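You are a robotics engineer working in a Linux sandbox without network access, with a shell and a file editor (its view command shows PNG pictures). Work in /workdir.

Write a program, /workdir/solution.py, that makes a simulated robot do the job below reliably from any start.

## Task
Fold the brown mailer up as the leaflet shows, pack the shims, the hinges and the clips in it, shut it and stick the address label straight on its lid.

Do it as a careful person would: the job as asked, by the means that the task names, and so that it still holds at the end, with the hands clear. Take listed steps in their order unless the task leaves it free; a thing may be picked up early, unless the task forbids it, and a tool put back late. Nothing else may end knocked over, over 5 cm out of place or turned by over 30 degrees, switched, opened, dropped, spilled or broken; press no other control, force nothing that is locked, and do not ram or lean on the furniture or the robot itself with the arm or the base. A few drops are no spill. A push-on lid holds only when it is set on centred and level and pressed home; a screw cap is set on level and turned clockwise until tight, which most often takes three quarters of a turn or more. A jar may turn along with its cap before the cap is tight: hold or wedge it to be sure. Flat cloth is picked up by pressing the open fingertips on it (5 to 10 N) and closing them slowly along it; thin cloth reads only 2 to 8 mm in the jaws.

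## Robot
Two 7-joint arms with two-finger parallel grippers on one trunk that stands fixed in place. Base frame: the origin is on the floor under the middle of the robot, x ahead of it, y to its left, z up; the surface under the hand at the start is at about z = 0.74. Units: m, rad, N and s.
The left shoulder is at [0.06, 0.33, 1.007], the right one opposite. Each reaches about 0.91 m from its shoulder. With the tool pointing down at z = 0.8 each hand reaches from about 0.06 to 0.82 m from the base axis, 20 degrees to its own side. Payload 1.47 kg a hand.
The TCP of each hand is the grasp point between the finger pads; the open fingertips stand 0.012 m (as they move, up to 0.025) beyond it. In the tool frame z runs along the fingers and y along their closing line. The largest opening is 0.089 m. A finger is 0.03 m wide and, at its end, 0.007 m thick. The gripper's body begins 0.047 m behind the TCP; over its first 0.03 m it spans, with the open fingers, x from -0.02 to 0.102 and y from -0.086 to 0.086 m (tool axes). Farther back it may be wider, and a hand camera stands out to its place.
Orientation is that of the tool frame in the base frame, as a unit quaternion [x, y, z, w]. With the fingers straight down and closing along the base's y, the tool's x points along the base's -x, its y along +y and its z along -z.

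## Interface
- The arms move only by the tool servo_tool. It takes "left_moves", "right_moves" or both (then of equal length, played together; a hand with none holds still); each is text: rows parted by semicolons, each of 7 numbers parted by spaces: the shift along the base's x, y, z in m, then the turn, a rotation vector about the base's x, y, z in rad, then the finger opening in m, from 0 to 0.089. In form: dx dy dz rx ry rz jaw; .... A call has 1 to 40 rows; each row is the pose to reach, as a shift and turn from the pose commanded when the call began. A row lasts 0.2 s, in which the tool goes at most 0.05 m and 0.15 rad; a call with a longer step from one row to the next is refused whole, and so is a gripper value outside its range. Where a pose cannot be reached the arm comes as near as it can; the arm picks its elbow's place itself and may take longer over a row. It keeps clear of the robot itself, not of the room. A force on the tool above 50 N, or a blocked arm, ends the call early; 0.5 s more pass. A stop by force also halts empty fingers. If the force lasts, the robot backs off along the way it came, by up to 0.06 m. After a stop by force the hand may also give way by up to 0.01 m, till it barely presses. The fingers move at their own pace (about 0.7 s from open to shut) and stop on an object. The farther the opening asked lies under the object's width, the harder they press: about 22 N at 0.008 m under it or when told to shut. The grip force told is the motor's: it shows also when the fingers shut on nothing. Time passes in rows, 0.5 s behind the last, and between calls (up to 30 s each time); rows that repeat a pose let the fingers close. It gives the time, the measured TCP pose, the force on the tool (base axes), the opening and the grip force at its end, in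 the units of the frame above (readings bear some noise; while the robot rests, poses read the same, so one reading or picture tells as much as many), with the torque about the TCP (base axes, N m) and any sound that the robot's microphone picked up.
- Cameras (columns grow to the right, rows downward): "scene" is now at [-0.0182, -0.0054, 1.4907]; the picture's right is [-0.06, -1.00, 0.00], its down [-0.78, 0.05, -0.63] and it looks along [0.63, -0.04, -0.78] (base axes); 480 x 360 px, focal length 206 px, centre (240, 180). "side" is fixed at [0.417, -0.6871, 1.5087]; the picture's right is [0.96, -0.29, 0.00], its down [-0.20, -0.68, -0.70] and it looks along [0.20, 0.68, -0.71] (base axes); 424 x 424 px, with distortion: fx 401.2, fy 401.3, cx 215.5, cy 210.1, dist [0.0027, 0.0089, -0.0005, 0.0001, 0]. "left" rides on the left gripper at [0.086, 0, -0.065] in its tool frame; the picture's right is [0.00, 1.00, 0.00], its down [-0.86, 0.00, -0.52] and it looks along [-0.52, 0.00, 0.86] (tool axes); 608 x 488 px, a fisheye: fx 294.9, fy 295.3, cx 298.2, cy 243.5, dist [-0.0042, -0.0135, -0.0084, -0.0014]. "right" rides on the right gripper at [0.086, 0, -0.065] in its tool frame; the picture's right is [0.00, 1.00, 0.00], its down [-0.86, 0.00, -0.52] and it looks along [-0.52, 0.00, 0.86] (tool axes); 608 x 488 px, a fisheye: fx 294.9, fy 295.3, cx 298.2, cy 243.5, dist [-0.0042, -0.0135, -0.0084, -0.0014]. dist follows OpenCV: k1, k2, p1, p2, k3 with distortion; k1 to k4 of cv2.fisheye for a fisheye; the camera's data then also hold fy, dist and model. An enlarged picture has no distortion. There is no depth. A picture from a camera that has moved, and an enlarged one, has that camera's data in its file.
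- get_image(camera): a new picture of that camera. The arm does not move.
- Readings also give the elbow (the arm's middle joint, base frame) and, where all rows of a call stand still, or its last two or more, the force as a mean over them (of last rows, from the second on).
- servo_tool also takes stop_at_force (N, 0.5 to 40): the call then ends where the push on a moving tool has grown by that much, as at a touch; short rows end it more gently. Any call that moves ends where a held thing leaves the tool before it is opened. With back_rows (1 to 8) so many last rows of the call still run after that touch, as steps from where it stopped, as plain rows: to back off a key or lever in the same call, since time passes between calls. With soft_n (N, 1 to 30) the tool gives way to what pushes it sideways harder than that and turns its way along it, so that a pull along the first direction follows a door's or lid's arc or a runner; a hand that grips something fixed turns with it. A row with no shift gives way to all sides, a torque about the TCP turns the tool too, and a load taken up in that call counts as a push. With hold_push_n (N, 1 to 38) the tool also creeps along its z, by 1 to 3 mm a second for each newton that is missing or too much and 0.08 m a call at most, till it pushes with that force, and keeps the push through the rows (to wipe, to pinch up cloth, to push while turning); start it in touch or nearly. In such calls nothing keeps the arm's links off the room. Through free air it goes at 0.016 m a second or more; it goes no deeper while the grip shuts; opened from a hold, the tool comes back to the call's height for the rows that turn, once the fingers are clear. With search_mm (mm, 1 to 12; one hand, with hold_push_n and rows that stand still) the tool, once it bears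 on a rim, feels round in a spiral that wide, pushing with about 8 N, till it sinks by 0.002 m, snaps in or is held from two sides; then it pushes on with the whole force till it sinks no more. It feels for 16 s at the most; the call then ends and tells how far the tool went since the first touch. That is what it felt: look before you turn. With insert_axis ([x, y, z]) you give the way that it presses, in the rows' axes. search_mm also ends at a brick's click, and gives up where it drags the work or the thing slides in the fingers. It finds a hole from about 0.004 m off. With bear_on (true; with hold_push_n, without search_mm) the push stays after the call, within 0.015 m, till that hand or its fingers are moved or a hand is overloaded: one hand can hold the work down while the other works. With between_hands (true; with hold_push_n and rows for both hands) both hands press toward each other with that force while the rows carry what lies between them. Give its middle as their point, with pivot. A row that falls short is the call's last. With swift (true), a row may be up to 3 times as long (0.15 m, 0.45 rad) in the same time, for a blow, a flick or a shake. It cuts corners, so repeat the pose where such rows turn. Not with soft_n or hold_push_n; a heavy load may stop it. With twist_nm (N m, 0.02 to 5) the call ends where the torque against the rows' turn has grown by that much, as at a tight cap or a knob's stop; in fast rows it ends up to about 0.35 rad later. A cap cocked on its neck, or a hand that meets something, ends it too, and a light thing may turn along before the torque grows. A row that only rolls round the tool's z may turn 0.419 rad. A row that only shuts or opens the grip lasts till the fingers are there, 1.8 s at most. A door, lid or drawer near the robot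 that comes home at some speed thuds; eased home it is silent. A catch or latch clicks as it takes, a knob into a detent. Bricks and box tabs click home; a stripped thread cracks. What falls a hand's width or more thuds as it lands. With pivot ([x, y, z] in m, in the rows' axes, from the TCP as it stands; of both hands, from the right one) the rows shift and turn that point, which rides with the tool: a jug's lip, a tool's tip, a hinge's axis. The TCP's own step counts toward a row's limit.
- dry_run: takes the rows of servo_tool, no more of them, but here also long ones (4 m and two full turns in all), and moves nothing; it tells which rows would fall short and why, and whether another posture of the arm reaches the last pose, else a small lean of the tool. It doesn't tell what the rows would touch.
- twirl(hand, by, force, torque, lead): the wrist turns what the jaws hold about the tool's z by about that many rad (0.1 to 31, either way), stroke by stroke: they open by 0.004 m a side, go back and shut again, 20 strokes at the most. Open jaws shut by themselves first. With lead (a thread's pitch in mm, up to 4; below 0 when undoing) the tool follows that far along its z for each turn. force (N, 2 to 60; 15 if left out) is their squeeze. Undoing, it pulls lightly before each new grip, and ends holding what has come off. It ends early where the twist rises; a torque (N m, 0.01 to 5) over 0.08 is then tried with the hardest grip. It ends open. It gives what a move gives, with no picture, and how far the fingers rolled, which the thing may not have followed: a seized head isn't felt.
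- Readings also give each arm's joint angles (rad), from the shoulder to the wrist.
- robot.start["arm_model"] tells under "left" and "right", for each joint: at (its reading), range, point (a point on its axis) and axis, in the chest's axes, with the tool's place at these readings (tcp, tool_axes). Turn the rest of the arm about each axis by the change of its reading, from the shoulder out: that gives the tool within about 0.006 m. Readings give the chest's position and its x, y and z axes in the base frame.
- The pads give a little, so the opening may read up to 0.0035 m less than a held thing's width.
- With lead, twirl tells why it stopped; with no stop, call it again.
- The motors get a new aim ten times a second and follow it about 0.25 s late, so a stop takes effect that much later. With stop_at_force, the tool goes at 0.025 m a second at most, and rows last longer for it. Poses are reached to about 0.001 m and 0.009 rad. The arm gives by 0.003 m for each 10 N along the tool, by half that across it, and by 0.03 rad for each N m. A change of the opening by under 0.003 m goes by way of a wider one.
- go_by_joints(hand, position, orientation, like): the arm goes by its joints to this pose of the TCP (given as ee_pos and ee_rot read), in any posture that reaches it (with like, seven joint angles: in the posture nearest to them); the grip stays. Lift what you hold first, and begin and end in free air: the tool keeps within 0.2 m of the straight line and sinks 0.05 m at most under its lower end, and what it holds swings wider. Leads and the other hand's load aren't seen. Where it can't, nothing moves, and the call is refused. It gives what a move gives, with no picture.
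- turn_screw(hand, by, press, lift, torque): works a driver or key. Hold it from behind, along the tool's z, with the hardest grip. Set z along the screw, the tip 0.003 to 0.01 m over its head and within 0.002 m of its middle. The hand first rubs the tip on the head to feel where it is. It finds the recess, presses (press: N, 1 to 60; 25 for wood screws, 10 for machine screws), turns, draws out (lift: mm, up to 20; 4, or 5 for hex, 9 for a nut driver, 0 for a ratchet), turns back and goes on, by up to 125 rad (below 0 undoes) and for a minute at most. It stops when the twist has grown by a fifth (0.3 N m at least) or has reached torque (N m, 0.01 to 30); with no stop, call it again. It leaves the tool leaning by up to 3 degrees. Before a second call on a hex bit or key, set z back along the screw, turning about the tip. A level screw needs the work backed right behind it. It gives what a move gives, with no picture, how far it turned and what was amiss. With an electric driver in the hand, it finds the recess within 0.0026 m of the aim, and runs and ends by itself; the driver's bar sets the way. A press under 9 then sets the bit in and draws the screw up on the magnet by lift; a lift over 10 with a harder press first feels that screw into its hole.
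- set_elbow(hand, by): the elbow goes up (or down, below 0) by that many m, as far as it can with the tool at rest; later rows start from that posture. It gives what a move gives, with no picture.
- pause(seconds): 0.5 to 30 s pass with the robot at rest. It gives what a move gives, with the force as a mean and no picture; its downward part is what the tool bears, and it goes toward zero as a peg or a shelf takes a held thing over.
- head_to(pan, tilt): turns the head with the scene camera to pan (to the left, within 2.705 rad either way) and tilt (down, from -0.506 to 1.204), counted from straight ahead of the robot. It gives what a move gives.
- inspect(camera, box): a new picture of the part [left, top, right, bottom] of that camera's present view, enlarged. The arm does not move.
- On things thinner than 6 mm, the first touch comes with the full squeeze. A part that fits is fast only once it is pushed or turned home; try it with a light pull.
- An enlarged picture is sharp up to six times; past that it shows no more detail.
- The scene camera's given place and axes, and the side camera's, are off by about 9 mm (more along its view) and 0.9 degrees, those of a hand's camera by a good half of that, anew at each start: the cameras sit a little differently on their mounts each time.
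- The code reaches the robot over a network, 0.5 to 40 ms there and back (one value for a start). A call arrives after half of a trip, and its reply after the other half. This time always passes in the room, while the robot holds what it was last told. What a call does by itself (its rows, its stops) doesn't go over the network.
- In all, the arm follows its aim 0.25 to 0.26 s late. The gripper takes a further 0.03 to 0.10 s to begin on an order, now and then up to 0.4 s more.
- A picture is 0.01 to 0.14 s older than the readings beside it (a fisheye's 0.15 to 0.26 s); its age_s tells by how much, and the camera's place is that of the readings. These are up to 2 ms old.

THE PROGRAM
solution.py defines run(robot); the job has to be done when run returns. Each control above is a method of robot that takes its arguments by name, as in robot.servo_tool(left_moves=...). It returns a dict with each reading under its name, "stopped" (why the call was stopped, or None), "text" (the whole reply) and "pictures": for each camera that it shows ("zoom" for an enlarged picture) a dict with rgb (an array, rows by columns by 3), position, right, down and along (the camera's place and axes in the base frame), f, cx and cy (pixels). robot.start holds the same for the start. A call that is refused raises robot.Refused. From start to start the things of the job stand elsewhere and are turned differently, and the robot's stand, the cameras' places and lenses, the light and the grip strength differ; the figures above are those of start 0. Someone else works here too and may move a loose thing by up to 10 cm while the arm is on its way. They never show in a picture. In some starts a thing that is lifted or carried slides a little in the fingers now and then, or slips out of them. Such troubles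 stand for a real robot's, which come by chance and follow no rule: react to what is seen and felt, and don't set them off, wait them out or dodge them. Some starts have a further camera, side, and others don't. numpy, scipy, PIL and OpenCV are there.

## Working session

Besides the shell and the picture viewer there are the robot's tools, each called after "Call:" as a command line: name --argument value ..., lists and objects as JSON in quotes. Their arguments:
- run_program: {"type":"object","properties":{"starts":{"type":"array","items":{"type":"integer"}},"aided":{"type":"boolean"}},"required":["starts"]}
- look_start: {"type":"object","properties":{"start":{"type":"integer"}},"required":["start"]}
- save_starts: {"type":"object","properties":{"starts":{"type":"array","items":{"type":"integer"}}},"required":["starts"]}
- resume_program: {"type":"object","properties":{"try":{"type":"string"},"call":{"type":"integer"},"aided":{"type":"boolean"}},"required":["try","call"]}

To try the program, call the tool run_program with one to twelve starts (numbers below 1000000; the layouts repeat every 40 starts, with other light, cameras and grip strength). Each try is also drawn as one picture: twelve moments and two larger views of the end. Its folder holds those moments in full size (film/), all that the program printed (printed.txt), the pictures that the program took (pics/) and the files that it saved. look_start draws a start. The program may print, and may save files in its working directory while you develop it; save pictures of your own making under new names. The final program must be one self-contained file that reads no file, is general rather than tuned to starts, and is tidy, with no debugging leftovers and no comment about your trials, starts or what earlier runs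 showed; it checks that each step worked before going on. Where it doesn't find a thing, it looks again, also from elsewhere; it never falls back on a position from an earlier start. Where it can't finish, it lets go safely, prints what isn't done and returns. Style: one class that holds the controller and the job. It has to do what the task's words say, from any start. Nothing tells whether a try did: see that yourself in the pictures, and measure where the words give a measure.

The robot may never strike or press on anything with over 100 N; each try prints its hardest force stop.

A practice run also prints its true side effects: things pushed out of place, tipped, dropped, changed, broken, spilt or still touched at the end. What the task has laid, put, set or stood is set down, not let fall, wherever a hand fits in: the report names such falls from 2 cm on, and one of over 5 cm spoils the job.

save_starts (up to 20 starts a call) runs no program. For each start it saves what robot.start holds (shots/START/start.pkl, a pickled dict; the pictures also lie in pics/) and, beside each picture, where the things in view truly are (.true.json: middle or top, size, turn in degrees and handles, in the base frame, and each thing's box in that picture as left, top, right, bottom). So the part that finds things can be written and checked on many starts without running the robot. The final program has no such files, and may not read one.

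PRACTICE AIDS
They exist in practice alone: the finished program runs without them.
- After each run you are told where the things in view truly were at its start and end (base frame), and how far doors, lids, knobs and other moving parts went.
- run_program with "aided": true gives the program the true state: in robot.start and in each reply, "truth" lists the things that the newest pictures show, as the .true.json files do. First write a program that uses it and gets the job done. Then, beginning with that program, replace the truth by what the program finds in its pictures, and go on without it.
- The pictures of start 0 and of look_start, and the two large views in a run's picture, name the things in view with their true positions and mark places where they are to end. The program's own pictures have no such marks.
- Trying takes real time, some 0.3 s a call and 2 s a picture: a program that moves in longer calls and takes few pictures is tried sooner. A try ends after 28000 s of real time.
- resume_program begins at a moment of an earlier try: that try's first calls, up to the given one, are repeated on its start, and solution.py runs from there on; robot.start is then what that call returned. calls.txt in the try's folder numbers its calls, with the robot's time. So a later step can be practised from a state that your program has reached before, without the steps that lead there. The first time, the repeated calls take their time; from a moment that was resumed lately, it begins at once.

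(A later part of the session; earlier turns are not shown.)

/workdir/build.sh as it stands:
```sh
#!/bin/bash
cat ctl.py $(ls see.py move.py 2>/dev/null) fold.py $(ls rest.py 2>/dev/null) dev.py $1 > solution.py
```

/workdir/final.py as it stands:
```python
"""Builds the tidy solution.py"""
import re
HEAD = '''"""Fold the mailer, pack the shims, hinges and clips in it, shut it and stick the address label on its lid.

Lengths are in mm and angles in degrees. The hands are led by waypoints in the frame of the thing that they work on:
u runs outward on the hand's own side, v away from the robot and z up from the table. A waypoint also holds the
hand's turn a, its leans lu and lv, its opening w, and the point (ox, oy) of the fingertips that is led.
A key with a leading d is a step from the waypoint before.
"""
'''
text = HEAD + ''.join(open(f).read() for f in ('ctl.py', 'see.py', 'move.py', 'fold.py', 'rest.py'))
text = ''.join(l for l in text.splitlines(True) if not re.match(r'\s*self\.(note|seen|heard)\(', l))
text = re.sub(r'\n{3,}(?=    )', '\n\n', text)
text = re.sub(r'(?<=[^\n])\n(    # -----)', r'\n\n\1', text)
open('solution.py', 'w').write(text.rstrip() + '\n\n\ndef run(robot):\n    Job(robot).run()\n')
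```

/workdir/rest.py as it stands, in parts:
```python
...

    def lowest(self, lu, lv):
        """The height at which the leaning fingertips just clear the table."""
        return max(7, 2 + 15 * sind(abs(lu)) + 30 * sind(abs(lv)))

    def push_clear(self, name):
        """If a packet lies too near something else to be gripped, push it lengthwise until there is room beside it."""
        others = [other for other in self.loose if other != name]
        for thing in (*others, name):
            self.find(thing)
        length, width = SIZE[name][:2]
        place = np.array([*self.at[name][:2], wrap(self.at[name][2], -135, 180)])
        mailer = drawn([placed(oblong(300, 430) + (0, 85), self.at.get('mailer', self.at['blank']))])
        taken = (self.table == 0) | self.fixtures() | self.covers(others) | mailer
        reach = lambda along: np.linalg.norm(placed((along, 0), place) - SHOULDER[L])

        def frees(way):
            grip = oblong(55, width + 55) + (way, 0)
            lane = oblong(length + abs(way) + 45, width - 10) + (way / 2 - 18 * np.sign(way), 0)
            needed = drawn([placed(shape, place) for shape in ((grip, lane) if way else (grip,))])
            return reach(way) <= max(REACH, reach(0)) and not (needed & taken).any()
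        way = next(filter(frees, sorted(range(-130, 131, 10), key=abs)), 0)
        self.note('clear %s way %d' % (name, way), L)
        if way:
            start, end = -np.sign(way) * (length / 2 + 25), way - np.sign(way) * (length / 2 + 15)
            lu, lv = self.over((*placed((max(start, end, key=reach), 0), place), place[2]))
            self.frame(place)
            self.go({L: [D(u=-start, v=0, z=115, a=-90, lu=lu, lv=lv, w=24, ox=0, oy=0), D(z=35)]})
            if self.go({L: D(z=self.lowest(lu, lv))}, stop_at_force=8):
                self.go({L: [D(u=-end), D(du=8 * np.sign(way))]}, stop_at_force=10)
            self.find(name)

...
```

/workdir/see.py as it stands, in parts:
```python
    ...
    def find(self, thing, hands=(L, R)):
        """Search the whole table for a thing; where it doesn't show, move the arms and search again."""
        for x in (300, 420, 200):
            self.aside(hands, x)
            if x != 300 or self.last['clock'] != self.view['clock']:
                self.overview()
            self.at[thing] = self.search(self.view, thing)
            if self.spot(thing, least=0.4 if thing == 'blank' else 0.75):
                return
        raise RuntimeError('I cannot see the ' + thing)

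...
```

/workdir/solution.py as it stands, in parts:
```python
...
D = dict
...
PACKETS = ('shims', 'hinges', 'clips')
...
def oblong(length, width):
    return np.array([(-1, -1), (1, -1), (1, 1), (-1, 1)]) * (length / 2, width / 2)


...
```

```bash
cd /workdir; python3 - <<'E'
s=open('rest.py').read()
for a,b in (("oblong(length + abs(way) + 45, width - 10)","oblong(length + abs(way) + 45, width - 24)"),("lu=lu, lv=lv, w=24, ox=0, oy=0), D(z=35)","lu=lu, lv=lv, w=12, ox=0, oy=0), D(z=35)"),
 ("def lowest(self, lu, lv)","def skim(self, lu, lv)")):
    assert s.count(a)==1,a
    s=s.replace(a,b)
s=s.replace("self.lowest(","self.skim(")
open('rest.py','w').write(s)
s=open('see.py').read()
a="least=0.4 if thing == 'blank' else 0.75"
assert s.count(a)==1
s=s.replace(a,"least=0.4 if thing == 'blank' else 0.6 if thing in PACKETS else 0.75")
open('see.py','w').write(s)
E
./build.sh e10.py; python3 -c "import ast;ast.parse(open('solution.py').read())"; for n in 142 145 147 148 149 151 156 157 163 170 187; do ls -d runs/*_start$n 2>/dev/null; done
```

```text
(no output)
```

Call:
run_program --starts '[14,22,31]'

```text
start 14: the program ran to its end; ended at 170 s after 144 calls; force stops 1, the hardest at 50 N; side effects: clip pack is still touched; picture: runs/111_start14/film.png
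truly, at the start (base frame, m): brown mailer middle [0.478, -0.045, 0.741], turned -93.0 degrees; shims middle [0.501, 0.381, 0.748], turned -60.0 degrees; brown mailer inside top [0.482, -0.045, 0.743], turned -93.0 degrees; hinges middle [0.719, 0.188, 0.748], turned 131.0 degrees; clips middle [0.596, 0.261, 0.748], turned 164.0 degrees; address label middle [0.431, -0.406, 0.815], turned -88.0 degrees; brown mailer left inner wall middle [0.489, 0.167, 0.741], turned to 0.0 degrees (shut 90.0, open 0.0); brown mailer left wall top middle [0.487, 0.129, 0.741], turned to 0.0 degrees (shut 90.0, open 0.0); brown mailer left outer wall middle [0.485, 0.09, 0.741], turned to -0.0 degrees (shut 90.0, open 0.0); brown mailer left front ear middle [0.394, 0.08, 0.741], turned to -0.0 degrees (shut 90.0, open 0.0); brown mailer right front ear middle [0.381, -0.159, 0.741], turned to -0.0 degrees (shut 90.0, open 0.0); brown mailer left back ear middle [0.574, 0.07, 0.741], turned to 0.0 degrees (shut 90.0, open 0.0); brown mailer front wall middle [0.387, -0.04, 0.741], turned to -0.0 degrees (shut 90.0, open 0.0); brown mailer right outer wall middle [0.47, -0.179, 0.741], turned to -0.0 degrees (shut 90.0, open 0.0); brown mailer right wall top middle [0.468, -0.218, 0.741], turned to 0.0 degrees (shut 90.0, open 0.0); brown mailer right inner wall middle [0.466, -0.257, 0.741], turned to 0.0 degrees (shut 90.0, open 0.0)
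truly, at the end (base frame, m): brown mailer middle [0.489, -0.008, 0.742], turned -90.0 degrees; shims middle [0.502, 0.38, 0.748], turned 0.0 degrees; brown mailer inside top [0.493, -0.008, 0.743], turned -90.0 degrees; hinges middle [0.789, 0.396, 0.748], turned 133.0 degrees; clips middle [0.743, 0.367, 0.748], turned 132.0 degrees; address label middle [0.431, -0.406, 0.815], turned -88.0 degrees; brown mailer left lid wing middle [0.67, 0.106, 0.742], turned to 0.0 degrees (shut 90.0, open 0.0); brown mailer left inner wall middle [0.49, 0.205, 0.742], turned to 0.0 degrees (shut 90.0, open 0.0); brown mailer left back ear middle [0.58, 0.112, 0.742], turned to 0.0 degrees (shut 90.0, open 0.0); brown mailer left wall top middle [0.49, 0.166, 0.742], turned to 0.0 degrees (shut 90.0, open 0.0); brown mailer left outer wall middle [0.489, 0.127, 0.742], turned to -0.0 degrees (shut 90.0, open 0.0); label feeder middle [0.479, -0.404, 0.777], turned -88.0 degrees; brown mailer tuck flap middle [0.757, -0.008, 0.742], turned to 0.0 degrees (shut 90.0, open 0.0); brown mailer lid middle [0.671, -0.008, 0.742], turned to 0.0 degrees (shut 90.0, open 0.0); brown mailer back wall middle [0.581, -0.008, 0.742], turned to 0.0 degrees (shut 90.0, open 0.0); brown mailer left front ear middle [0.399, 0.112, 0.742], turned to 0.0 degrees (shut 90.0, open 0.0)
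truly, parts that move: brown mailer left inner wall turns from 90 (shut) to 0 (open) degrees: 0 at the start, 0 to 0 on the way, 0 at the end; brown mailer left wall top turns from 90 (shut) to 0 (open) degrees: 0 at the start, 0 to 0 on the way, 0 at the end; brown mailer left outer wall turns from 90 (shut) to 0 (open) degrees: -0 at the start, -0 to -0 on the way, -0 at the end; brown mailer left front ear turns from 90 (shut) to 0 (open) degrees: -0 at the start, -0 to -0 on the way, 0 at the end; brown mailer right front ear turns from 90 (shut) to 0 (open) degrees: -0 at the start, -0.1 to -0 on the way, -0 at the end; brown mailer left back ear turns from 90 (shut) to 0 (open) degrees: 0 at the start, 0 to 0 on the way, 0 at the end; brown mailer front wall turns from 90 (shut) to 0 (open) degrees: -0 at the start, -0 to -0 on the way, -0 at the end; brown mailer right outer wall turns from 90 (shut) to 0 (open) degrees: -0 at the start, -0 to -0 on the way, -0 at the end
FAIL ['fold', 'pack', 'shut', 'label'] a move was cut short: stopped in row 2 (left hand): the force on the tool passed its limit at 50 N (

start 22: the program ran to its end; ended at 261 s after 197 calls; force stops 0; side effects: none; picture: runs/111_start22/film.png
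truly, at the start (base frame, m): brown mailer middle [0.667, -0.091, 0.741], turned 94.0 degrees; shims middle [0.551, 0.437, 0.748], turned 92.0 degrees; brown mailer inside top [0.663, -0.091, 0.743], turned 94.0 degrees; hinges middle [0.56, 0.284, 0.748], turned 164.0 degrees; clips middle [0.492, 0.157, 0.748], turned 42.0 degrees; address label middle [0.481, -0.375, 0.815], turned -110.0 degrees; brown mailer left lid wing middle [0.494, -0.216, 0.741], turned to 0.0 degrees (shut 90.0, open 0.0); brown mailer tuck flap middle [0.4, -0.108, 0.741], turned to -0.0 degrees (shut 90.0, open 0.0); brown mailer lid middle [0.486, -0.103, 0.741], turned to -0.0 degrees (shut 90.0, open 0.0); brown mailer left back ear middle [0.585, -0.216, 0.741], turned to 0.0 degrees (shut 90.0, open 0.0); label feeder middle [0.526, -0.391, 0.777], turned -110.0 degrees; brown mailer back wall middle [0.575, -0.097, 0.741], turned to -0.0 degrees (shut 90.0, open 0.0); brown mailer right lid wing middle [0.479, 0.011, 0.741], turned to 0.0 degrees (shut 90.0, open 0.0); brown mailer left outer wall middle [0.676, -0.225, 0.741], turned to -0.0 degrees (shut 90.0, open 0.0); brown mailer right back ear middle [0.569, 0.023, 0.741], turned to 0.0 degrees (shut 90.0, open 0.0); brown mailer left wall top middle [0.678, -0.264, 0.741], turned to 0.0 degrees (shut 90.0, open 0.0)
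truly, at the end (base frame, m): brown mailer middle [0.488, 0.03, 0.742], turned -86.0 degrees; shims middle [0.529, 0.463, 0.748], turned -180.0 degrees; brown mailer inside top [0.492, 0.03, 0.743], turned -86.0 degrees; hinges middle [0.664, 0.357, 0.748], turned 135.0 degrees; clips middle [0.448, 0.41, 0.748], turned -1.0 degrees; address label middle [0.481, -0.375, 0.815], turned -110.0 degrees; brown mailer left inner wall middle [0.471, 0.242, 0.742], turned to 0.4 degrees (shut 90.0, open 0.0); brown mailer left wall top middle [0.474, 0.204, 0.742], turned to 0.3 degrees (shut 90.0, open 0.0); brown mailer left outer wall middle [0.477, 0.164, 0.742], turned to -0.0 degrees (shut 90.0, open 0.0); brown mailer left back ear middle [0.568, 0.156, 0.742], turned to 0.1 degrees (shut 90.0, open 0.0); brown mailer left lid wing middle [0.659, 0.157, 0.742], turned to 0.1 degrees (shut 90.0, open 0.0); brown mailer left front ear middle [0.389, 0.143, 0.742], turned to 0.0 degrees (shut 90.0, open 0.0); label feeder middle [0.526, -0.391, 0.777], turned -110.0 degrees
truly, parts that move: brown mailer left lid wing turns from 90 (shut) to 0 (open) degrees: 0 at the start, 0 to 0.1 on the way, 0.1 at the end; brown mailer tuck flap turns from 90 (shut) to 0 (open) degrees: -0 at the start, -0.2 to -0 on the way, -0.2 at the end; brown mailer lid turns from 90 (shut) to 0 (open) degrees: -0 at the start, -0 to 0.1 on the way, 0.1 at the end; brown mailer left back ear turns from 90 (shut) to 0 (open) degrees: 0 at the start, 0 to 3.7 on the way, 0.1 at the end; brown mailer back wall turns from 90 (shut) to 0 (open) degrees: -0 at the start, -0.2 to -0 on the way, -0 at the end; brown mailer right lid wing turns from 90 (shut) to 0 (open) degrees: 0 at the start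, 0 to 0.5 on the way, 0.5 at the end; brown mailer left outer wall turns from 90 (shut) to 0 (open) degrees: -0 at the start, -0 to -0 on the way, -0 at the end; brown mailer right back ear turns from 90 (shut) to 0 (open) degrees: 0 at the start, 0 to 0 on the way, 0 at the end

start 31: the program ran to its end; ended at 201 s after 164 calls; force stops 0; side effects: none; picture: runs/111_start31/film.png
truly, at the start (base frame, m): brown mailer middle [0.504, 0.055, 0.741], turned -89.0 degrees; shims middle [0.717, 0.381, 0.748], turned 3.0 degrees; brown mailer inside top [0.508, 0.055, 0.743], turned -89.0 degrees; hinges middle [0.722, 0.263, 0.748], turned -23.0 degrees; clips middle [0.521, 0.446, 0.748], turned -92.0 degrees; address label middle [0.675, -0.265, 0.815], turned -98.0 degrees; brown mailer right front ear middle [0.415, -0.066, 0.741], turned to -0.0 degrees (shut 90.0, open 0.0); brown mailer right outer wall middle [0.506, -0.079, 0.741], turned to -0.0 degrees (shut 90.0, open 0.0); brown mailer right wall top middle [0.506, -0.119, 0.741], turned to 0.0 degrees (shut 90.0, open 0.0); brown mailer right inner wall middle [0.507, -0.157, 0.741], turned to 0.0 degrees (shut 90.0, open 0.0); brown mailer right back ear middle [0.596, -0.063, 0.741], turned to 0.0 degrees (shut 90.0, open 0.0); brown mailer front wall middle [0.413, 0.054, 0.741], turned to -0.0 degrees (shut 90.0, open 0.0); brown mailer left front ear middle [0.412, 0.174, 0.741], turned to -0.0 degrees (shut 90.0, open 0.0); brown mailer back wall middle [0.596, 0.056, 0.741], turned to -0.0 degrees (shut 90.0, open 0.0); brown mailer left inner wall middle [0.501, 0.268, 0.741], turned to 0.0 degrees (shut 90.0, open 0.0); brown mailer left wall top middle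 [0.502, 0.229, 0.741], turned to 0.0 degrees (shut 90.0, open 0.0)
truly, at the end (base frame, m): brown mailer middle [0.509, 0.084, 0.742], turned -80.0 degrees; shims middle [0.602, 0.414, 0.748], turned 1.0 degrees; brown mailer inside top [0.513, 0.085, 0.743], turned -80.0 degrees; hinges middle [0.72, 0.496, 0.748], turned 0.0 degrees; clips middle [0.521, 0.47, 0.748], turned 0.0 degrees; address label middle [0.675, -0.265, 0.815], turned -98.0 degrees; brown mailer left inner wall middle [0.472, 0.294, 0.742], turned to 0.0 degrees (shut 90.0, open 0.0); brown mailer left lid wing middle [0.667, 0.228, 0.742], turned to 0.0 degrees (shut 90.0, open 0.0); brown mailer left back ear middle [0.577, 0.218, 0.742], turned to 0.0 degrees (shut 90.0, open 0.0); brown mailer left wall top middle [0.479, 0.256, 0.741], turned to 0.0 degrees (shut 90.0, open 0.0); brown mailer left outer wall middle [0.486, 0.217, 0.742], turned to -0.0 degrees (shut 90.0, open 0.0); brown mailer left front ear middle [0.399, 0.186, 0.742], turned to 0.0 degrees (shut 90.0, open 0.0); brown mailer lid middle [0.688, 0.116, 0.742], turned to 0.0 degrees (shut 90.0, open 0.0); brown mailer back wall middle [0.599, 0.1, 0.742], turned to -0.0 degrees (shut 90.0, open 0.0); brown mailer tuck flap middle [0.773, 0.131, 0.742], turned to -0.0 degrees (shut 90.0, open 0.0); brown mailer front wall middle [0.419, 0.068, 0.742], turned to 0.0 degrees (shut 90.0, open 0.0)
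truly, parts that move: brown mailer right front ear turns from 90 (shut) to 0 (open) degrees: -0 at the start, -0 to -0 on the way, -0 at the end; brown mailer right outer wall turns from 90 (shut) to 0 (open) degrees: -0 at the start, -0 to -0 on the way, -0 at the end; brown mailer right wall top turns from 90 (shut) to 0 (open) degrees: 0 at the start, 0 to 0 on the way, 0 at the end; brown mailer right inner wall turns from 90 (shut) to 0 (open) degrees: 0 at the start, 0 to 0 on the way, 0 at the end; brown mailer right back ear turns from 90 (shut) to 0 (open) degrees: 0 at the start, 0 to 0 on the way, 0 at the end; brown mailer front wall turns from 90 (shut) to 0 (open) degrees: -0 at the start, -0 to -0 on the way, 0 at the end; brown mailer left front ear turns from 90 (shut) to 0 (open) degrees: -0 at the start, -0 to -0 on the way, 0 at the end; brown mailer back wall turns from 90 (shut) to 0 (open) degrees: -0 at the start, -0 to -0 on the way, -0 at the end
```

```bash
cd /workdir; for s in 14 22 31; do echo "== $s"; sed -n '/^crowded/,$p' runs/111_start$s/log.txt | cut -c1-150; done; python3 final.py; cp solution.py tidy_v3.py; python3 -c "import ast;ast.parse(open('solution.py').read())"; diff tidy_v2.py tidy_v3.py
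```

```text
== 14
crowded clips beside hinges -10 -1 2
   see clips 1.00 [709.6, 340.8, -46.2]
   see hinges 0.96 [751.0, 370.0, -45.8]
  rel [ -8.5 -50. ]
   see clips 1.00 [706.7, 339.3, -46.2]
picked clips w37.9 t152 l -4.3 1.6 15.8 -90 -0 1 F[-1,1,8] J[0.5,1.0,-1.1] 
   see clips 0.95 [719.9, 350.4, -46.4]
   see clips 1.00 [720.0, 350.6, -46.3]
picked clips w38.7 t161 l -2.4 2.5 16.1 -90 -0 1 F[0,-1,10] J[0.5,1.0,-1.1] 
   see clips 0.95 [733.2, 363.0, -48.0]
   see clips 0.95 [733.1, 363.3, -48.0]
   ! [] stopped in row 2 (left hand): the force on the tool passed its limit a 
['guarded:1450', 'crowd:1505', 'pick:1054', 'go:1423', 'go:227', 'play:270'] RuntimeError('a move was cut short: stopped in row 2 (left hand): the for
FAIL t170 l -3.8 4.2 15.5 -90 -0 1 F[0,0,0] J[0.5,1.1,-1.1] 
FAIL t170 r 381.6 -924.8 285.7 42 -0 0 F[1,0,0] J[-0.3,1.5,-0.4] 
== 22
crowded shims beside clips 35 1 6
   see shims 0.77 [483.2, 463.0, -178.9]
   see clips 1.00 [447.4, 406.6, -179.6]
  rel [36.4 56.1]
   see shims 1.00 [482.5, 462.4, -179.6]
   ! [] stopped in row 2 (left hand): the force on the tool changed by as much 
   see hinges 1.00 [664.7, 356.8, -45.1]
   see clips 1.00 [448.3, 412.0, -179.7]
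   see shims 0.81 [483.2, 464.7, -179.5]
clear shims way 50 t238 l 539.6 300.0 292.7 -0 0 0 F[0,0,0] J[-0.4,1.5,-0.3] 
   see shims 0.92 [531.8, 465.9, -178.7]
   see shims 1.00 [530.8, 465.0, -179.4]
picked shims w54.2 t256 l -0.2 -1.5 9.7 -90 -0 -0 F[0,0,0] J[0.7,0.7,-0.7] 
PICKED shims
set t260 l 1.0 -1.4 8.2 -90 -0 -0 F[0,0,0] J[0.7,0.7,-0.7] 
== 31
crowded shims beside clips 20 -1 6
   see shims 1.00 [543.7, 415.6, -179.3]
   see clips 0.74 [520.4, 471.1, -180.3]
  rel [ 22.4 -55.8]
   see shims 1.00 [543.1, 414.2, -179.6]
   ! [] stopped in row 2 (left hand): the force on the tool changed by as much 
   see hinges 1.00 [720.0, 496.4, -179.8]
   see clips 0.76 [521.1, 469.1, -180.5]
   see shims 1.00 [543.7, 415.5, -179.3]
clear shims way 60 t175 l 539.8 300.8 292.3 0 0 0 F[0,0,0] J[-0.4,1.5,-0.2] 
   see shims 1.00 [601.7, 416.2, -179.1]
   see shims 0.90 [600.6, 414.8, -179.4]
picked shims w54.0 t196 l 0.2 -0.2 8.8 -90 0 0 F[0,1,-1] J[0.5,0.8,-0.5] 
PICKED shims
set t200 l -0.1 -0.8 9.0 -90 0 0 F[-1,-1,-1] J[0.5,0.8,-0.5] 
152a153
>         self.loose = list(PACKETS)
507c508
<             if self.spot(thing, least=0.4 if thing == 'blank' else 0.75):
---
>             if self.spot(thing, least=0.4 if thing == 'blank' else 0.6 if thing in PACKETS else 0.75):
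965a967,996
>     def skim(self, lu, lv):
>         """The height at which the leaning fingertips just clear the table."""
>         return max(7, 2 + 15 * sind(abs(lu)) + 30 * sind(abs(lv)))
> 
>     def push_clear(self, name):
>         """If a packet lies too near something else to be gripped, push it lengthwise until there is room beside it."""
>         others = [other for other in self.loose if other != name]
>         for thing in (*others, name):
>             self.find(thing)
>         length, width = SIZE[name][:2]
>         place = np.array([*self.at[name][:2], wrap(self.at[name][2], -135, 180)])
>         mailer = drawn([placed(oblong(300, 430) + (0, 85), self.at.get('mailer', self.at['blank']))])
>         taken = (self.table == 0) | self.fixtures() | self.covers(others) | mailer
>         reach = lambda along: np.linalg.norm(placed((along, 0), place) - SHOULDER[L])
> 
>         def frees(way):
>             grip = oblong(55, width + 55) + (way, 0)
>             lane = oblong(length + abs(way) + 45, width - 24) + (way / 2 - 18 * np.sign(way), 0)
>             needed = drawn([placed(shape, place) for shape in ((grip, lane) if way else (grip,))])
>             return reach(way) <= max(REACH, reach(0)) and not (needed & taken).any()
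>         way = next(filter(frees, sorted(range(-130, 131, 10), key=abs)), 0)
>         if way:
>             start, end = -np.sign(way) * (length / 2 + 25), way - np.sign(way) * (length / 2 + 15)
>             lu, lv = self.over((*placed((max(start, end, key=reach), 0), place), place[2]))
>             self.frame(place)
>             self.go({L: [D(u=-start, v=0, z=115, a=-90, lu=lu, lv=lv, w=12, ox=0, oy=0), D(z=35)]})
>             if self.go({L: D(z=self.skim(lu, lv))}, stop_at_force=8):
>                 self.go({L: [D(u=-end), D(du=8 * np.sign(way))]}, stop_at_force=10)
>             self.find(name)
> 
972c1003
<             z = max(7, 2 + 15 * sind(abs(lu)) + 30 * sind(abs(lv)))
---
>             z = self.skim(lu, lv)
980,985c1011,1018
<                 if self.go({L: [D(u=0, v=0, z=35, a=-90, lu=lu, lv=lv), D(z=z)]}, stop_at_force=8):
<                     self.go({L: D(w=width - 14)}, rest=1)
<                     if self.holds(name):
<                         self.load = name
<                         if self.go({L: D(z=45)}):
<                             return z
---
>                 if not self.go({L: [D(u=0, v=0, z=35, a=-90, lu=lu, lv=lv), D(z=z)]}, stop_at_force=8):
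>                     self.push_clear(name)
>                     continue
>                 self.go({L: D(w=width - 14)}, rest=1)
>                 if self.holds(name):
>                     self.load = name
>                     if self.go({L: D(z=45)}):
>                         return z
1016a1050
>             self.loose.remove(name)
```

Call:
run_program --starts '[614,142,145,147,148,149,151,156,157,163,170,187]'

```text
start 614: the program ran to its end; ended at 677 s after 454 calls; force stops 1, the hardest at 50 N; side effects: none; picture: runs/112_start614/film.png
truly, at the start (base frame, m): brown mailer middle [0.478, -0.045, 0.741], turned -93.0 degrees; shims middle [0.501, 0.381, 0.748], turned -60.0 degrees; brown mailer inside top [0.482, -0.045, 0.743], turned -93.0 degrees; hinges middle [0.719, 0.188, 0.748], turned 131.0 degrees; clips middle [0.596, 0.261, 0.748], turned 164.0 degrees; address label middle [0.431, -0.406, 0.815], turned -88.0 degrees; brown mailer left inner wall middle [0.489, 0.167, 0.741], turned to 0.0 degrees (shut 90.0, open 0.0); brown mailer left wall top middle [0.487, 0.129, 0.741], turned to 0.0 degrees (shut 90.0, open 0.0); brown mailer left front ear middle [0.394, 0.08, 0.741], turned to -0.0 degrees (shut 90.0, open 0.0); brown mailer left outer wall middle [0.485, 0.09, 0.741], turned to -0.0 degrees (shut 90.0, open 0.0); brown mailer right outer wall middle [0.47, -0.179, 0.741], turned to -0.0 degrees (shut 90.0, open 0.0); brown mailer right front ear middle [0.381, -0.159, 0.741], turned to -0.0 degrees (shut 90.0, open 0.0); brown mailer right wall top middle [0.468, -0.218, 0.741], turned to 0.0 degrees (shut 90.0, open 0.0); brown mailer right inner wall middle [0.466, -0.257, 0.741],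 turned to 0.0 degrees (shut 90.0, open 0.0); brown mailer right back ear middle [0.561, -0.169, 0.741], turned to 0.0 degrees (shut 90.0, open 0.0); brown mailer front wall middle [0.387, -0.04, 0.741], turned to -0.0 degrees (shut 90.0, open 0.0)
truly, at the end (base frame, m): brown mailer middle [0.571, -0.009, 0.741], turned -97.0 degrees; shims middle [0.578, -0.009, 0.751], turned -97.0 degrees; brown mailer inside top [0.575, -0.009, 0.743], turned -97.0 degrees; hinges middle [0.57, -0.011, 0.767], turned 83.0 degrees; clips middle [0.572, -0.011, 0.783], turned 83.0 degrees; address label middle [0.573, -0.032, 0.813], turned -117.0 degrees; brown mailer left wall top middle [0.583, 0.086, 0.814], turned to 90.1 degrees (shut 90.0, open 0.0); brown mailer left outer wall middle [0.583, 0.089, 0.778], turned to 89.6 degrees (shut 90.0, open 0.0); brown mailer left lid wing middle [0.584, 0.078, 0.785], turned to 89.2 degrees (shut 90.0, open 0.0); brown mailer left inner wall middle [0.582, 0.082, 0.778], turned to 89.4 degrees (shut 90.0, open 0.0); brown mailer left front ear middle [0.552, 0.09, 0.776], turned to 89.5 degrees (shut 90.0, open 0.0); brown mailer left back ear middle [0.613, 0.082, 0.776], turned to 89.5 degrees (shut 90.0, open 0.0); brown mailer lid middle [0.572, -0.009, 0.811], turned to 91.8 degrees (shut 90.0, open 0.0); brown mailer back wall middle [0.626, -0.015, 0.778], turned to 90.6 degrees (shut 90.0, open 0.0); brown mailer front wall middle [0.516, -0.002, 0.777], turned to 89.2 degrees (shut 90.0, open 0.0); brown mailer tuck flap middle [0.519, -0.002, 0.776], turned to 87.8 degrees (shut 90.0, open 0.0)
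truly, parts that move: brown mailer left inner wall turns from 90 (shut) to 0 (open) degrees: 0 at the start, 0 to 109 on the way, 89.4 at the end; brown mailer left wall top turns from 90 (shut) to 0 (open) degrees: 0 at the start, -0.4 to 99.3 on the way, 90.1 at the end; brown mailer left front ear turns from 90 (shut) to 0 (open) degrees: -0 at the start, -13.1 to 172 on the way, 89.5 at the end; brown mailer left outer wall turns from 90 (shut) to 0 (open) degrees: -0 at the start, -0.2 to 90.3 on the way, 89.6 at the end; brown mailer right outer wall turns from 90 (shut) to 0 (open) degrees: -0 at the start, -0 to 90.4 on the way, 89.6 at the end; brown mailer right front ear turns from 90 (shut) to 0 (open) degrees: -0 at the start, -31.1 to 172 on the way, 89.5 at the end; brown mailer right wall top turns from 90 (shut) to 0 (open) degrees: 0 at the start, -0.5 to 94.1 on the way, 88.9 at the end; brown mailer right inner wall turns from 90 (shut) to 0 (open) degrees: 0 at the start, -0.5 to 110.5 on the way, 90.5 at the end
Giving up: the label is not straight on the lid. Not done: label.

start 142: the program ran to its end; ended at 794 s after 526 calls; force stops 1, the hardest at 50 N; side effects: none; picture: runs/112_start142/film.png
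truly, at the start (base frame, m): brown mailer middle [0.667, -0.091, 0.741], turned 94.0 degrees; shims middle [0.551, 0.437, 0.748], turned 92.0 degrees; brown mailer inside top [0.663, -0.091, 0.743], turned 94.0 degrees; hinges middle [0.56, 0.284, 0.748], turned 164.0 degrees; clips middle [0.492, 0.157, 0.748], turned 42.0 degrees; address label middle [0.481, -0.375, 0.815], turned -110.0 degrees; brown mailer tuck flap middle [0.4, -0.108, 0.741], turned to -0.0 degrees (shut 90.0, open 0.0); brown mailer lid middle [0.486, -0.103, 0.741], turned to -0.0 degrees (shut 90.0, open 0.0); brown mailer left lid wing middle [0.494, -0.216, 0.741], turned to 0.0 degrees (shut 90.0, open 0.0); brown mailer back wall middle [0.575, -0.097, 0.741], turned to -0.0 degrees (shut 90.0, open 0.0); brown mailer left back ear middle [0.585, -0.216, 0.741], turned to 0.0 degrees (shut 90.0, open 0.0); brown mailer right lid wing middle [0.479, 0.011, 0.741], turned to 0.0 degrees (shut 90.0, open 0.0); label feeder middle [0.526, -0.391, 0.777], turned -110.0 degrees; brown mailer right back ear middle [0.569, 0.023, 0.741], turned to 0.0 degrees (shut 90.0, open 0.0); brown mailer right inner wall middle [0.653, 0.122, 0.741], turned to 0.0 degrees (shut 90.0, open 0.0); brown mailer left outer wall middle [0.676, -0.225, 0.741], turned to -0.0 degrees (shut 90.0, open 0.0)
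truly, at the end (base frame, m): brown mailer middle [0.571, 0.029, 0.741], turned -92.0 degrees; shims middle [0.575, 0.027, 0.751], turned 88.0 degrees; brown mailer inside top [0.575, 0.028, 0.743], turned -92.0 degrees; hinges middle [0.573, 0.026, 0.767], turned 88.0 degrees; clips middle [0.575, 0.027, 0.783], turned -92.0 degrees; address label middle [0.576, 0.007, 0.813], turned -91.0 degrees; brown mailer left wall top middle [0.574, 0.124, 0.813], turned to 90.7 degrees (shut 90.0, open 0.0); brown mailer left outer wall middle [0.575, 0.127, 0.778], turned to 89.6 degrees (shut 90.0, open 0.0); brown mailer left lid wing middle [0.576, 0.116, 0.785], turned to 89.2 degrees (shut 90.0, open 0.0); brown mailer left inner wall middle [0.574, 0.12, 0.778], turned to 88.7 degrees (shut 90.0, open 0.0); brown mailer left back ear middle [0.605, 0.122, 0.776], turned to 89.5 degrees (shut 90.0, open 0.0); brown mailer left front ear middle [0.543, 0.125, 0.776], turned to 89.5 degrees (shut 90.0, open 0.0); brown mailer lid middle [0.571, 0.029, 0.811], turned to 91.6 degrees (shut 90.0, open 0.0); brown mailer back wall middle [0.626, 0.026, 0.778], turned to 90.8 degrees (shut 90.0, open 0.0); brown mailer tuck flap middle [0.518, 0.031, 0.776], turned to 88.0 degrees (shut 90.0, open 0.0); brown mailer front wall middle [0.515, 0.031, 0.777], turned to 89.2 degrees (shut 90.0, open 0.0)
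truly, parts that move: brown mailer tuck flap turns from 90 (shut) to 0 (open) degrees: -0 at the start, -0 to 120 on the way, 88 at the end; brown mailer lid turns from 90 (shut) to 0 (open) degrees: -0 at the start, -77.9 to 91.6 on the way, 91.6 at the end; brown mailer left lid wing turns from 90 (shut) to 0 (open) degrees: 0 at the start, -1.7 to 172 on the way, 89.2 at the end; brown mailer back wall turns from 90 (shut) to 0 (open) degrees: -0 at the start, -0 to 147.9 on the way, 90.8 at the end; brown mailer left back ear turns from 90 (shut) to 0 (open) degrees: 0 at the start, -22.2 to 162.4 on the way, 89.5 at the end; brown mailer right lid wing turns from 90 (shut) to 0 (open) degrees: 0 at the start, 0 to 172 on the way, 89.2 at the end; brown mailer right back ear turns from 90 (shut) to 0 (open) degrees: 0 at the start, -22.2 to 166 on the way, 89.5 at the end; brown mailer right inner wall turns from 90 (shut) to 0 (open) degrees: 0 at the start, -0.5 to 110.7 on the way, 92.1 at the end
The mailer is folded, packed, shut and labelled.

start 145: the program ran to its end; ended at 642 s after 427 calls; force stops 0; side effects: none; picture: runs/112_start145/film.png
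truly, at the start (base frame, m): brown mailer middle [0.469, -0.057, 0.741], turned -103.0 degrees; shims middle [0.429, 0.242, 0.748], turned -148.0 degrees; brown mailer inside top [0.473, -0.058, 0.743], turned -103.0 degrees; hinges middle [0.653, 0.129, 0.748], turned 76.0 degrees; clips middle [0.605, 0.303, 0.748], turned 81.0 degrees; address label middle [0.581, -0.38, 0.815], turned -107.0 degrees; brown mailer left inner wall middle [0.516, 0.15, 0.741], turned to 0.0 degrees (shut 90.0, open 0.0); brown mailer left front ear middle [0.408, 0.08, 0.741], turned to -0.0 degrees (shut 90.0, open 0.0); brown mailer left wall top middle [0.508, 0.113, 0.741], turned to 0.0 degrees (shut 90.0, open 0.0); brown mailer right front ear middle [0.354, -0.154, 0.741], turned to -0.0 degrees (shut 90.0, open 0.0); brown mailer left outer wall middle [0.499, 0.074, 0.741], turned to -0.0 degrees (shut 90.0, open 0.0); brown mailer right outer wall middle [0.439, -0.188, 0.741], turned to -0.0 degrees (shut 90.0, open 0.0); brown mailer front wall middle [0.38, -0.037, 0.741], turned to 0.0 degrees (shut 90.0, open 0.0); brown mailer right wall top middle [0.43, -0.226, 0.741], turned to 0.0 degrees (shut 90.0, open 0.0); brown mailer right inner wall middle [0.422, -0.264, 0.741], turned to 0.0 degrees (shut 90.0, open 0.0); brown mailer right back ear middle [0.53, -0.194, 0.741], turned to 0.0 degrees (shut 90.0, open 0.0)
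truly, at the end (base frame, m): brown mailer middle [0.571, -0.01, 0.741], turned -97.0 degrees; shims middle [0.575, -0.011, 0.751], turned 82.0 degrees; brown mailer inside top [0.575, -0.01, 0.743], turned -97.0 degrees; hinges middle [0.576, -0.009, 0.767], turned 83.0 degrees; clips middle [0.576, -0.008, 0.783], turned 83.0 degrees; address label middle [0.573, -0.032, 0.813], turned -97.0 degrees; brown mailer left wall top middle [0.583, 0.085, 0.814], turned to 88.2 degrees (shut 90.0, open 0.0); brown mailer left outer wall middle [0.583, 0.088, 0.778], turned to 89.6 degrees (shut 90.0, open 0.0); brown mailer left lid wing middle [0.585, 0.075, 0.785], turned to 92.0 degrees (shut 90.0, open 0.0); brown mailer left inner wall middle [0.582, 0.081, 0.778], turned to 91.3 degrees (shut 90.0, open 0.0); brown mailer left back ear middle [0.613, 0.081, 0.776], turned to 89.5 degrees (shut 90.0, open 0.0); brown mailer left front ear middle [0.552, 0.089, 0.776], turned to 89.5 degrees (shut 90.0, open 0.0); brown mailer lid middle [0.573, -0.01, 0.811], turned to 92.6 degrees (shut 90.0, open 0.0); brown mailer back wall middle [0.626, -0.016, 0.778], turned to 89.9 degrees (shut 90.0, open 0.0); brown mailer tuck flap middle [0.519, -0.003, 0.776], turned to 86.9 degrees (shut 90.0, open 0.0); brown mailer front wall middle [0.516, -0.003, 0.777], turned to 89.2 degrees (shut 90.0, open 0.0)
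truly, parts that move: brown mailer left inner wall turns from 90 (shut) to 0 (open) degrees: 0 at the start, -0.2 to 109.2 on the way, 91.3 at the end; brown mailer left front ear turns from 90 (shut) to 0 (open) degrees: -0 at the start, -16.4 to 168.9 on the way, 89.5 at the end; brown mailer left wall top turns from 90 (shut) to 0 (open) degrees: 0 at the start, -0.4 to 98.3 on the way, 88.2 at the end; brown mailer right front ear turns from 90 (shut) to 0 (open) degrees: -0 at the start, -35.6 to 171.9 on the way, 89.5 at the end; brown mailer left outer wall turns from 90 (shut) to 0 (open) degrees: -0 at the start, -0.2 to 90.3 on the way, 89.6 at the end; brown mailer right outer wall turns from 90 (shut) to 0 (open) degrees: -0 at the start, -0 to 90.7 on the way, 89.6 at the end; brown mailer front wall turns from 90 (shut) to 0 (open) degrees: 0 at the start, 0 to 152 on the way, 89.2 at the end; brown mailer right wall top turns from 90 (shut) to 0 (open) degrees: 0 at the start, -0.4 to 96.1 on the way, 86.2 at the end
The mailer is folded, packed, shut and labelled.

start 147: the program ran to its end; ended at 644 s after 431 calls; force stops 0; side effects: none; picture: runs/112_start147/film.png
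truly, at the start (base frame, m): brown mailer middle [0.466, -0.085, 0.741], turned -62.0 degrees; shims middle [0.379, 0.271, 0.748], turned -113.0 degrees; brown mailer inside top [0.47, -0.083, 0.743], turned -62.0 degrees; hinges middle [0.497, 0.292, 0.748], turned 40.0 degrees; clips middle [0.706, 0.235, 0.748], turned 133.0 degrees; address label middle [0.426, -0.425, 0.815], turned -115.0 degrees; brown mailer left lid wing middle [0.573, 0.1, 0.741], turned to 0.0 degrees (shut 90.0, open 0.0); brown mailer left inner wall middle [0.367, 0.103, 0.741], turned to 0.0 degrees (shut 90.0, open 0.0); brown mailer right front ear middle [0.442, -0.232, 0.741], turned to -0.0 degrees (shut 90.0, open 0.0); brown mailer left back ear middle [0.49, 0.063, 0.741], turned to 0.0 degrees (shut 90.0, open 0.0); brown mailer front wall middle [0.385, -0.127, 0.741], turned to 0.0 degrees (shut 90.0, open 0.0); brown mailer left wall top middle [0.385, 0.069, 0.741], turned to 0.0 degrees (shut 90.0, open 0.0); brown mailer right outer wall middle [0.529, -0.204, 0.741], turned to -0.0 degrees (shut 90.0, open 0.0); brown mailer right wall top middle [0.547, -0.238, 0.741], turned to 0.0 degrees (shut 90.0, open 0.0); brown mailer left outer wall middle [0.403, 0.034, 0.741], turned to -0.0 degrees (shut 90.0, open 0.0); brown mailer right inner wall middle [0.565, -0.273, 0.741], turned to 0.0 degrees (shut 90.0, open 0.0)
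truly, at the end (base frame, m): brown mailer middle [0.572, -0.004, 0.741], turned -96.0 degrees; shims middle [0.574, -0.003, 0.751], turned -96.0 degrees; brown mailer inside top [0.576, -0.004, 0.743], turned -96.0 degrees; hinges middle [0.577, -0.003, 0.767], turned -96.0 degrees; address label middle [0.571, -0.024, 0.813], turned -95.0 degrees; brown mailer left wall top middle [0.582, 0.091, 0.814], turned to 89.7 degrees (shut 90.0, open 0.0); brown mailer left outer wall middle [0.583, 0.094, 0.778], turned to 89.6 degrees (shut 90.0, open 0.0); brown mailer left lid wing middle [0.584, 0.083, 0.785], turned to 89.4 degrees (shut 90.0, open 0.0); brown mailer left inner wall middle [0.582, 0.087, 0.778], turned to 89.7 degrees (shut 90.0, open 0.0); brown mailer left front ear middle [0.551, 0.094, 0.776], turned to 89.5 degrees (shut 90.0, open 0.0); brown mailer left back ear middle [0.613, 0.087, 0.776], turned to 89.5 degrees (shut 90.0, open 0.0); brown mailer lid middle [0.573, -0.004, 0.811], turned to 92.1 degrees (shut 90.0, open 0.0); brown mailer back wall middle [0.627, -0.01, 0.778], turned to 90.3 degrees (shut 90.0, open 0.0); brown mailer tuck flap middle [0.52, 0.002, 0.776], turned to 87.4 degrees (shut 90.0, open 0.0); brown mailer front wall middle [0.516, 0.002, 0.777], turned to 89.2 degrees (shut 90.0, open 0.0); label feeder middle [0.469, -0.446, 0.777], turned -115.0 degrees
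truly, parts that move: brown mailer left lid wing turns from 90 (shut) to 0 (open) degrees: 0 at the start, -1.4 to 172 on the way, 89.4 at the end; brown mailer left inner wall turns from 90 (shut) to 0 (open) degrees: 0 at the start, 0 to 108.8 on the way, 89.7 at the end; brown mailer right front ear turns from 90 (shut) to 0 (open) degrees: -0 at the start, -28.8 to 171.6 on the way, 89.5 at the end; brown mailer left back ear turns from 90 (shut) to 0 (open) degrees: 0 at the start, -19.6 to 166.5 on the way, 89.5 at the end; brown mailer front wall turns from 90 (shut) to 0 (open) degrees: 0 at the start, 0 to 150.5 on the way, 89.2 at the end; brown mailer left wall top turns from 90 (shut) to 0 (open) degrees: 0 at the start, -0.4 to 97.7 on the way, 89.7 at the end; brown mailer right outer wall turns from 90 (shut) to 0 (open) degrees: -0 at the start, -0.1 to 90.3 on the way, 89.6 at the end; brown mailer right wall top turns from 90 (shut) to 0 (open) degrees: 0 at the start, -0.5 to 98.1 on the way, 83.5 at the end
The mailer is folded, packed, shut and labelled.

start 148: the program ran to its end; ended at 630 s after 412 calls; force stops 0; side effects: none; picture: runs/112_start148/film.png
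truly, at the start (base frame, m): brown mailer middle [0.542, 0.037, 0.741], turned -64.0 degrees; shims middle [0.671, 0.442, 0.748], turned 62.0 degrees; brown mailer inside top [0.545, 0.039, 0.743], turned -64.0 degrees; hinges middle [0.681, 0.318, 0.748], turned -178.0 degrees; clips middle [0.45, 0.326, 0.748], turned -125.0 degrees; address label middle [0.527, -0.366, 0.815], turned -89.0 degrees; brown mailer front wall middle [0.46, -0.003, 0.741], turned to 0.0 degrees (shut 90.0, open 0.0); brown mailer right front ear middle [0.514, -0.11, 0.741], turned to -0.0 degrees (shut 90.0, open 0.0); brown mailer right outer wall middle [0.601, -0.083, 0.741], turned to -0.0 degrees (shut 90.0, open 0.0); brown mailer left front ear middle [0.408, 0.104, 0.741], turned to -0.0 degrees (shut 90.0, open 0.0); brown mailer right wall top middle [0.619, -0.118, 0.741], turned to 0.0 degrees (shut 90.0, open 0.0); brown mailer left inner wall middle [0.447, 0.228, 0.741], turned to 0.0 degrees (shut 90.0, open 0.0); brown mailer left outer wall middle [0.482, 0.158, 0.741], turned to -0.0 degrees (shut 90.0, open 0.0); brown mailer back wall middle [0.624, 0.078, 0.741], turned to -0.0 degrees (shut 90.0, open 0.0); brown mailer right inner wall middle [0.636, -0.153, 0.741], turned to 0.0 degrees (shut 90.0, open 0.0); brown mailer left wall top middle [0.464, 0.193, 0.741], turned to 0.0 degrees (shut 90.0, open 0.0)
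truly, at the end (base frame, m): brown mailer middle [0.57, 0.045, 0.741], turned -79.0 degrees; shims middle [0.573, 0.046, 0.751], turned 101.0 degrees; brown mailer inside top [0.574, 0.046, 0.743], turned -79.0 degrees; hinges middle [0.574, 0.046, 0.767], turned -79.0 degrees; clips middle [0.573, 0.047, 0.783], turned -79.0 degrees; address label middle [0.579, 0.025, 0.813], turned -80.0 degrees; brown mailer left wall top middle [0.552, 0.139, 0.814], turned to 88.8 degrees (shut 90.0, open 0.0); brown mailer left outer wall middle [0.551, 0.142, 0.778], turned to 89.6 degrees (shut 90.0, open 0.0); brown mailer left lid wing middle [0.556, 0.13, 0.785], turned to 92.0 degrees (shut 90.0, open 0.0); brown mailer left inner wall middle [0.552, 0.135, 0.778], turned to 90.6 degrees (shut 90.0, open 0.0); brown mailer left back ear middle [0.582, 0.145, 0.776], turned to 89.5 degrees (shut 90.0, open 0.0); brown mailer left front ear middle [0.521, 0.133, 0.776], turned to 89.5 degrees (shut 90.0, open 0.0); brown mailer lid middle [0.571, 0.046, 0.811], turned to 92.2 degrees (shut 90.0, open 0.0); brown mailer back wall middle [0.625, 0.056, 0.778], turned to 90.3 degrees (shut 90.0, open 0.0); brown mailer tuck flap middle [0.519, 0.035, 0.776], turned to 87.4 degrees (shut 90.0, open 0.0); brown mailer front wall middle [0.515, 0.035, 0.777], turned to 89.2 degrees (shut 90.0, open 0.0)
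truly, parts that move: brown mailer front wall turns from 90 (shut) to 0 (open) degrees: 0 at the start, 0 to 151.8 on the way, 89.2 at the end; brown mailer right front ear turns from 90 (shut) to 0 (open) degrees: -0 at the start, -32.4 to 172 on the way, 89.5 at the end; brown mailer right outer wall turns from 90 (shut) to 0 (open) degrees: -0 at the start, -0.2 to 90.4 on the way, 89.6 at the end; brown mailer left front ear turns from 90 (shut) to 0 (open) degrees: -0 at the start, -14.7 to 168 on the way, 89.5 at the end; brown mailer right wall top turns from 90 (shut) to 0 (open) degrees: 0 at the start, -0.4 to 96.4 on the way, 89.4 at the end; brown mailer left inner wall turns from 90 (shut) to 0 (open) degrees: 0 at the start, 0 to 109.8 on the way, 90.6 at the end; brown mailer left outer wall turns from 90 (shut) to 0 (open) degrees: -0 at the start, -0 to 90.3 on the way, 89.6 at the end; brown mailer back wall turns from 90 (shut) to 0 (open) degrees: -0 at the start, -0 to 146.2 on the way, 90.3 at the end
The mailer is folded, packed, shut and labelled.

start 149: the program ran to its end; ended at 627 s after 415 calls; force stops 0; side effects: none; picture: runs/112_start149/film.png
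truly, at the start (base frame, m): brown mailer middle [0.442, -0.034, 0.741], turned -101.0 degrees; shims middle [0.419, 0.238, 0.748], turned 65.0 degrees; brown mailer inside top [0.446, -0.035, 0.743], turned -101.0 degrees; hinges middle [0.698, 0.33, 0.748], turned 118.0 degrees; clips middle [0.468, 0.387, 0.748], turned 31.0 degrees; address label middle [0.426, -0.371, 0.815], turned -121.0 degrees; brown mailer right outer wall middle [0.415, -0.166, 0.741], turned to -0.0 degrees (shut 90.0, open 0.0); brown mailer right wall top middle [0.408, -0.204, 0.741], turned to 0.0 degrees (shut 90.0, open 0.0); brown mailer right back ear middle [0.507, -0.169, 0.741], turned to 0.0 degrees (shut 90.0, open 0.0); brown mailer right inner wall middle [0.4, -0.242, 0.741], turned to 0.0 degrees (shut 90.0, open 0.0); brown mailer right front ear middle [0.33, -0.134, 0.741], turned to -0.0 degrees (shut 90.0, open 0.0); brown mailer back wall middle [0.532, -0.052, 0.741], turned to -0.0 degrees (shut 90.0, open 0.0); brown mailer front wall middle [0.352, -0.016, 0.741], turned to -0.0 degrees (shut 90.0, open 0.0); brown mailer right lid wing middle [0.597, -0.181, 0.741], turned to 0.0 degrees (shut 90.0, open 0.0); brown mailer lid middle [0.62, -0.07, 0.741], turned to -0.0 degrees (shut 90.0, open 0.0); label feeder middle [0.468, -0.395, 0.777], turned -121.0 degrees
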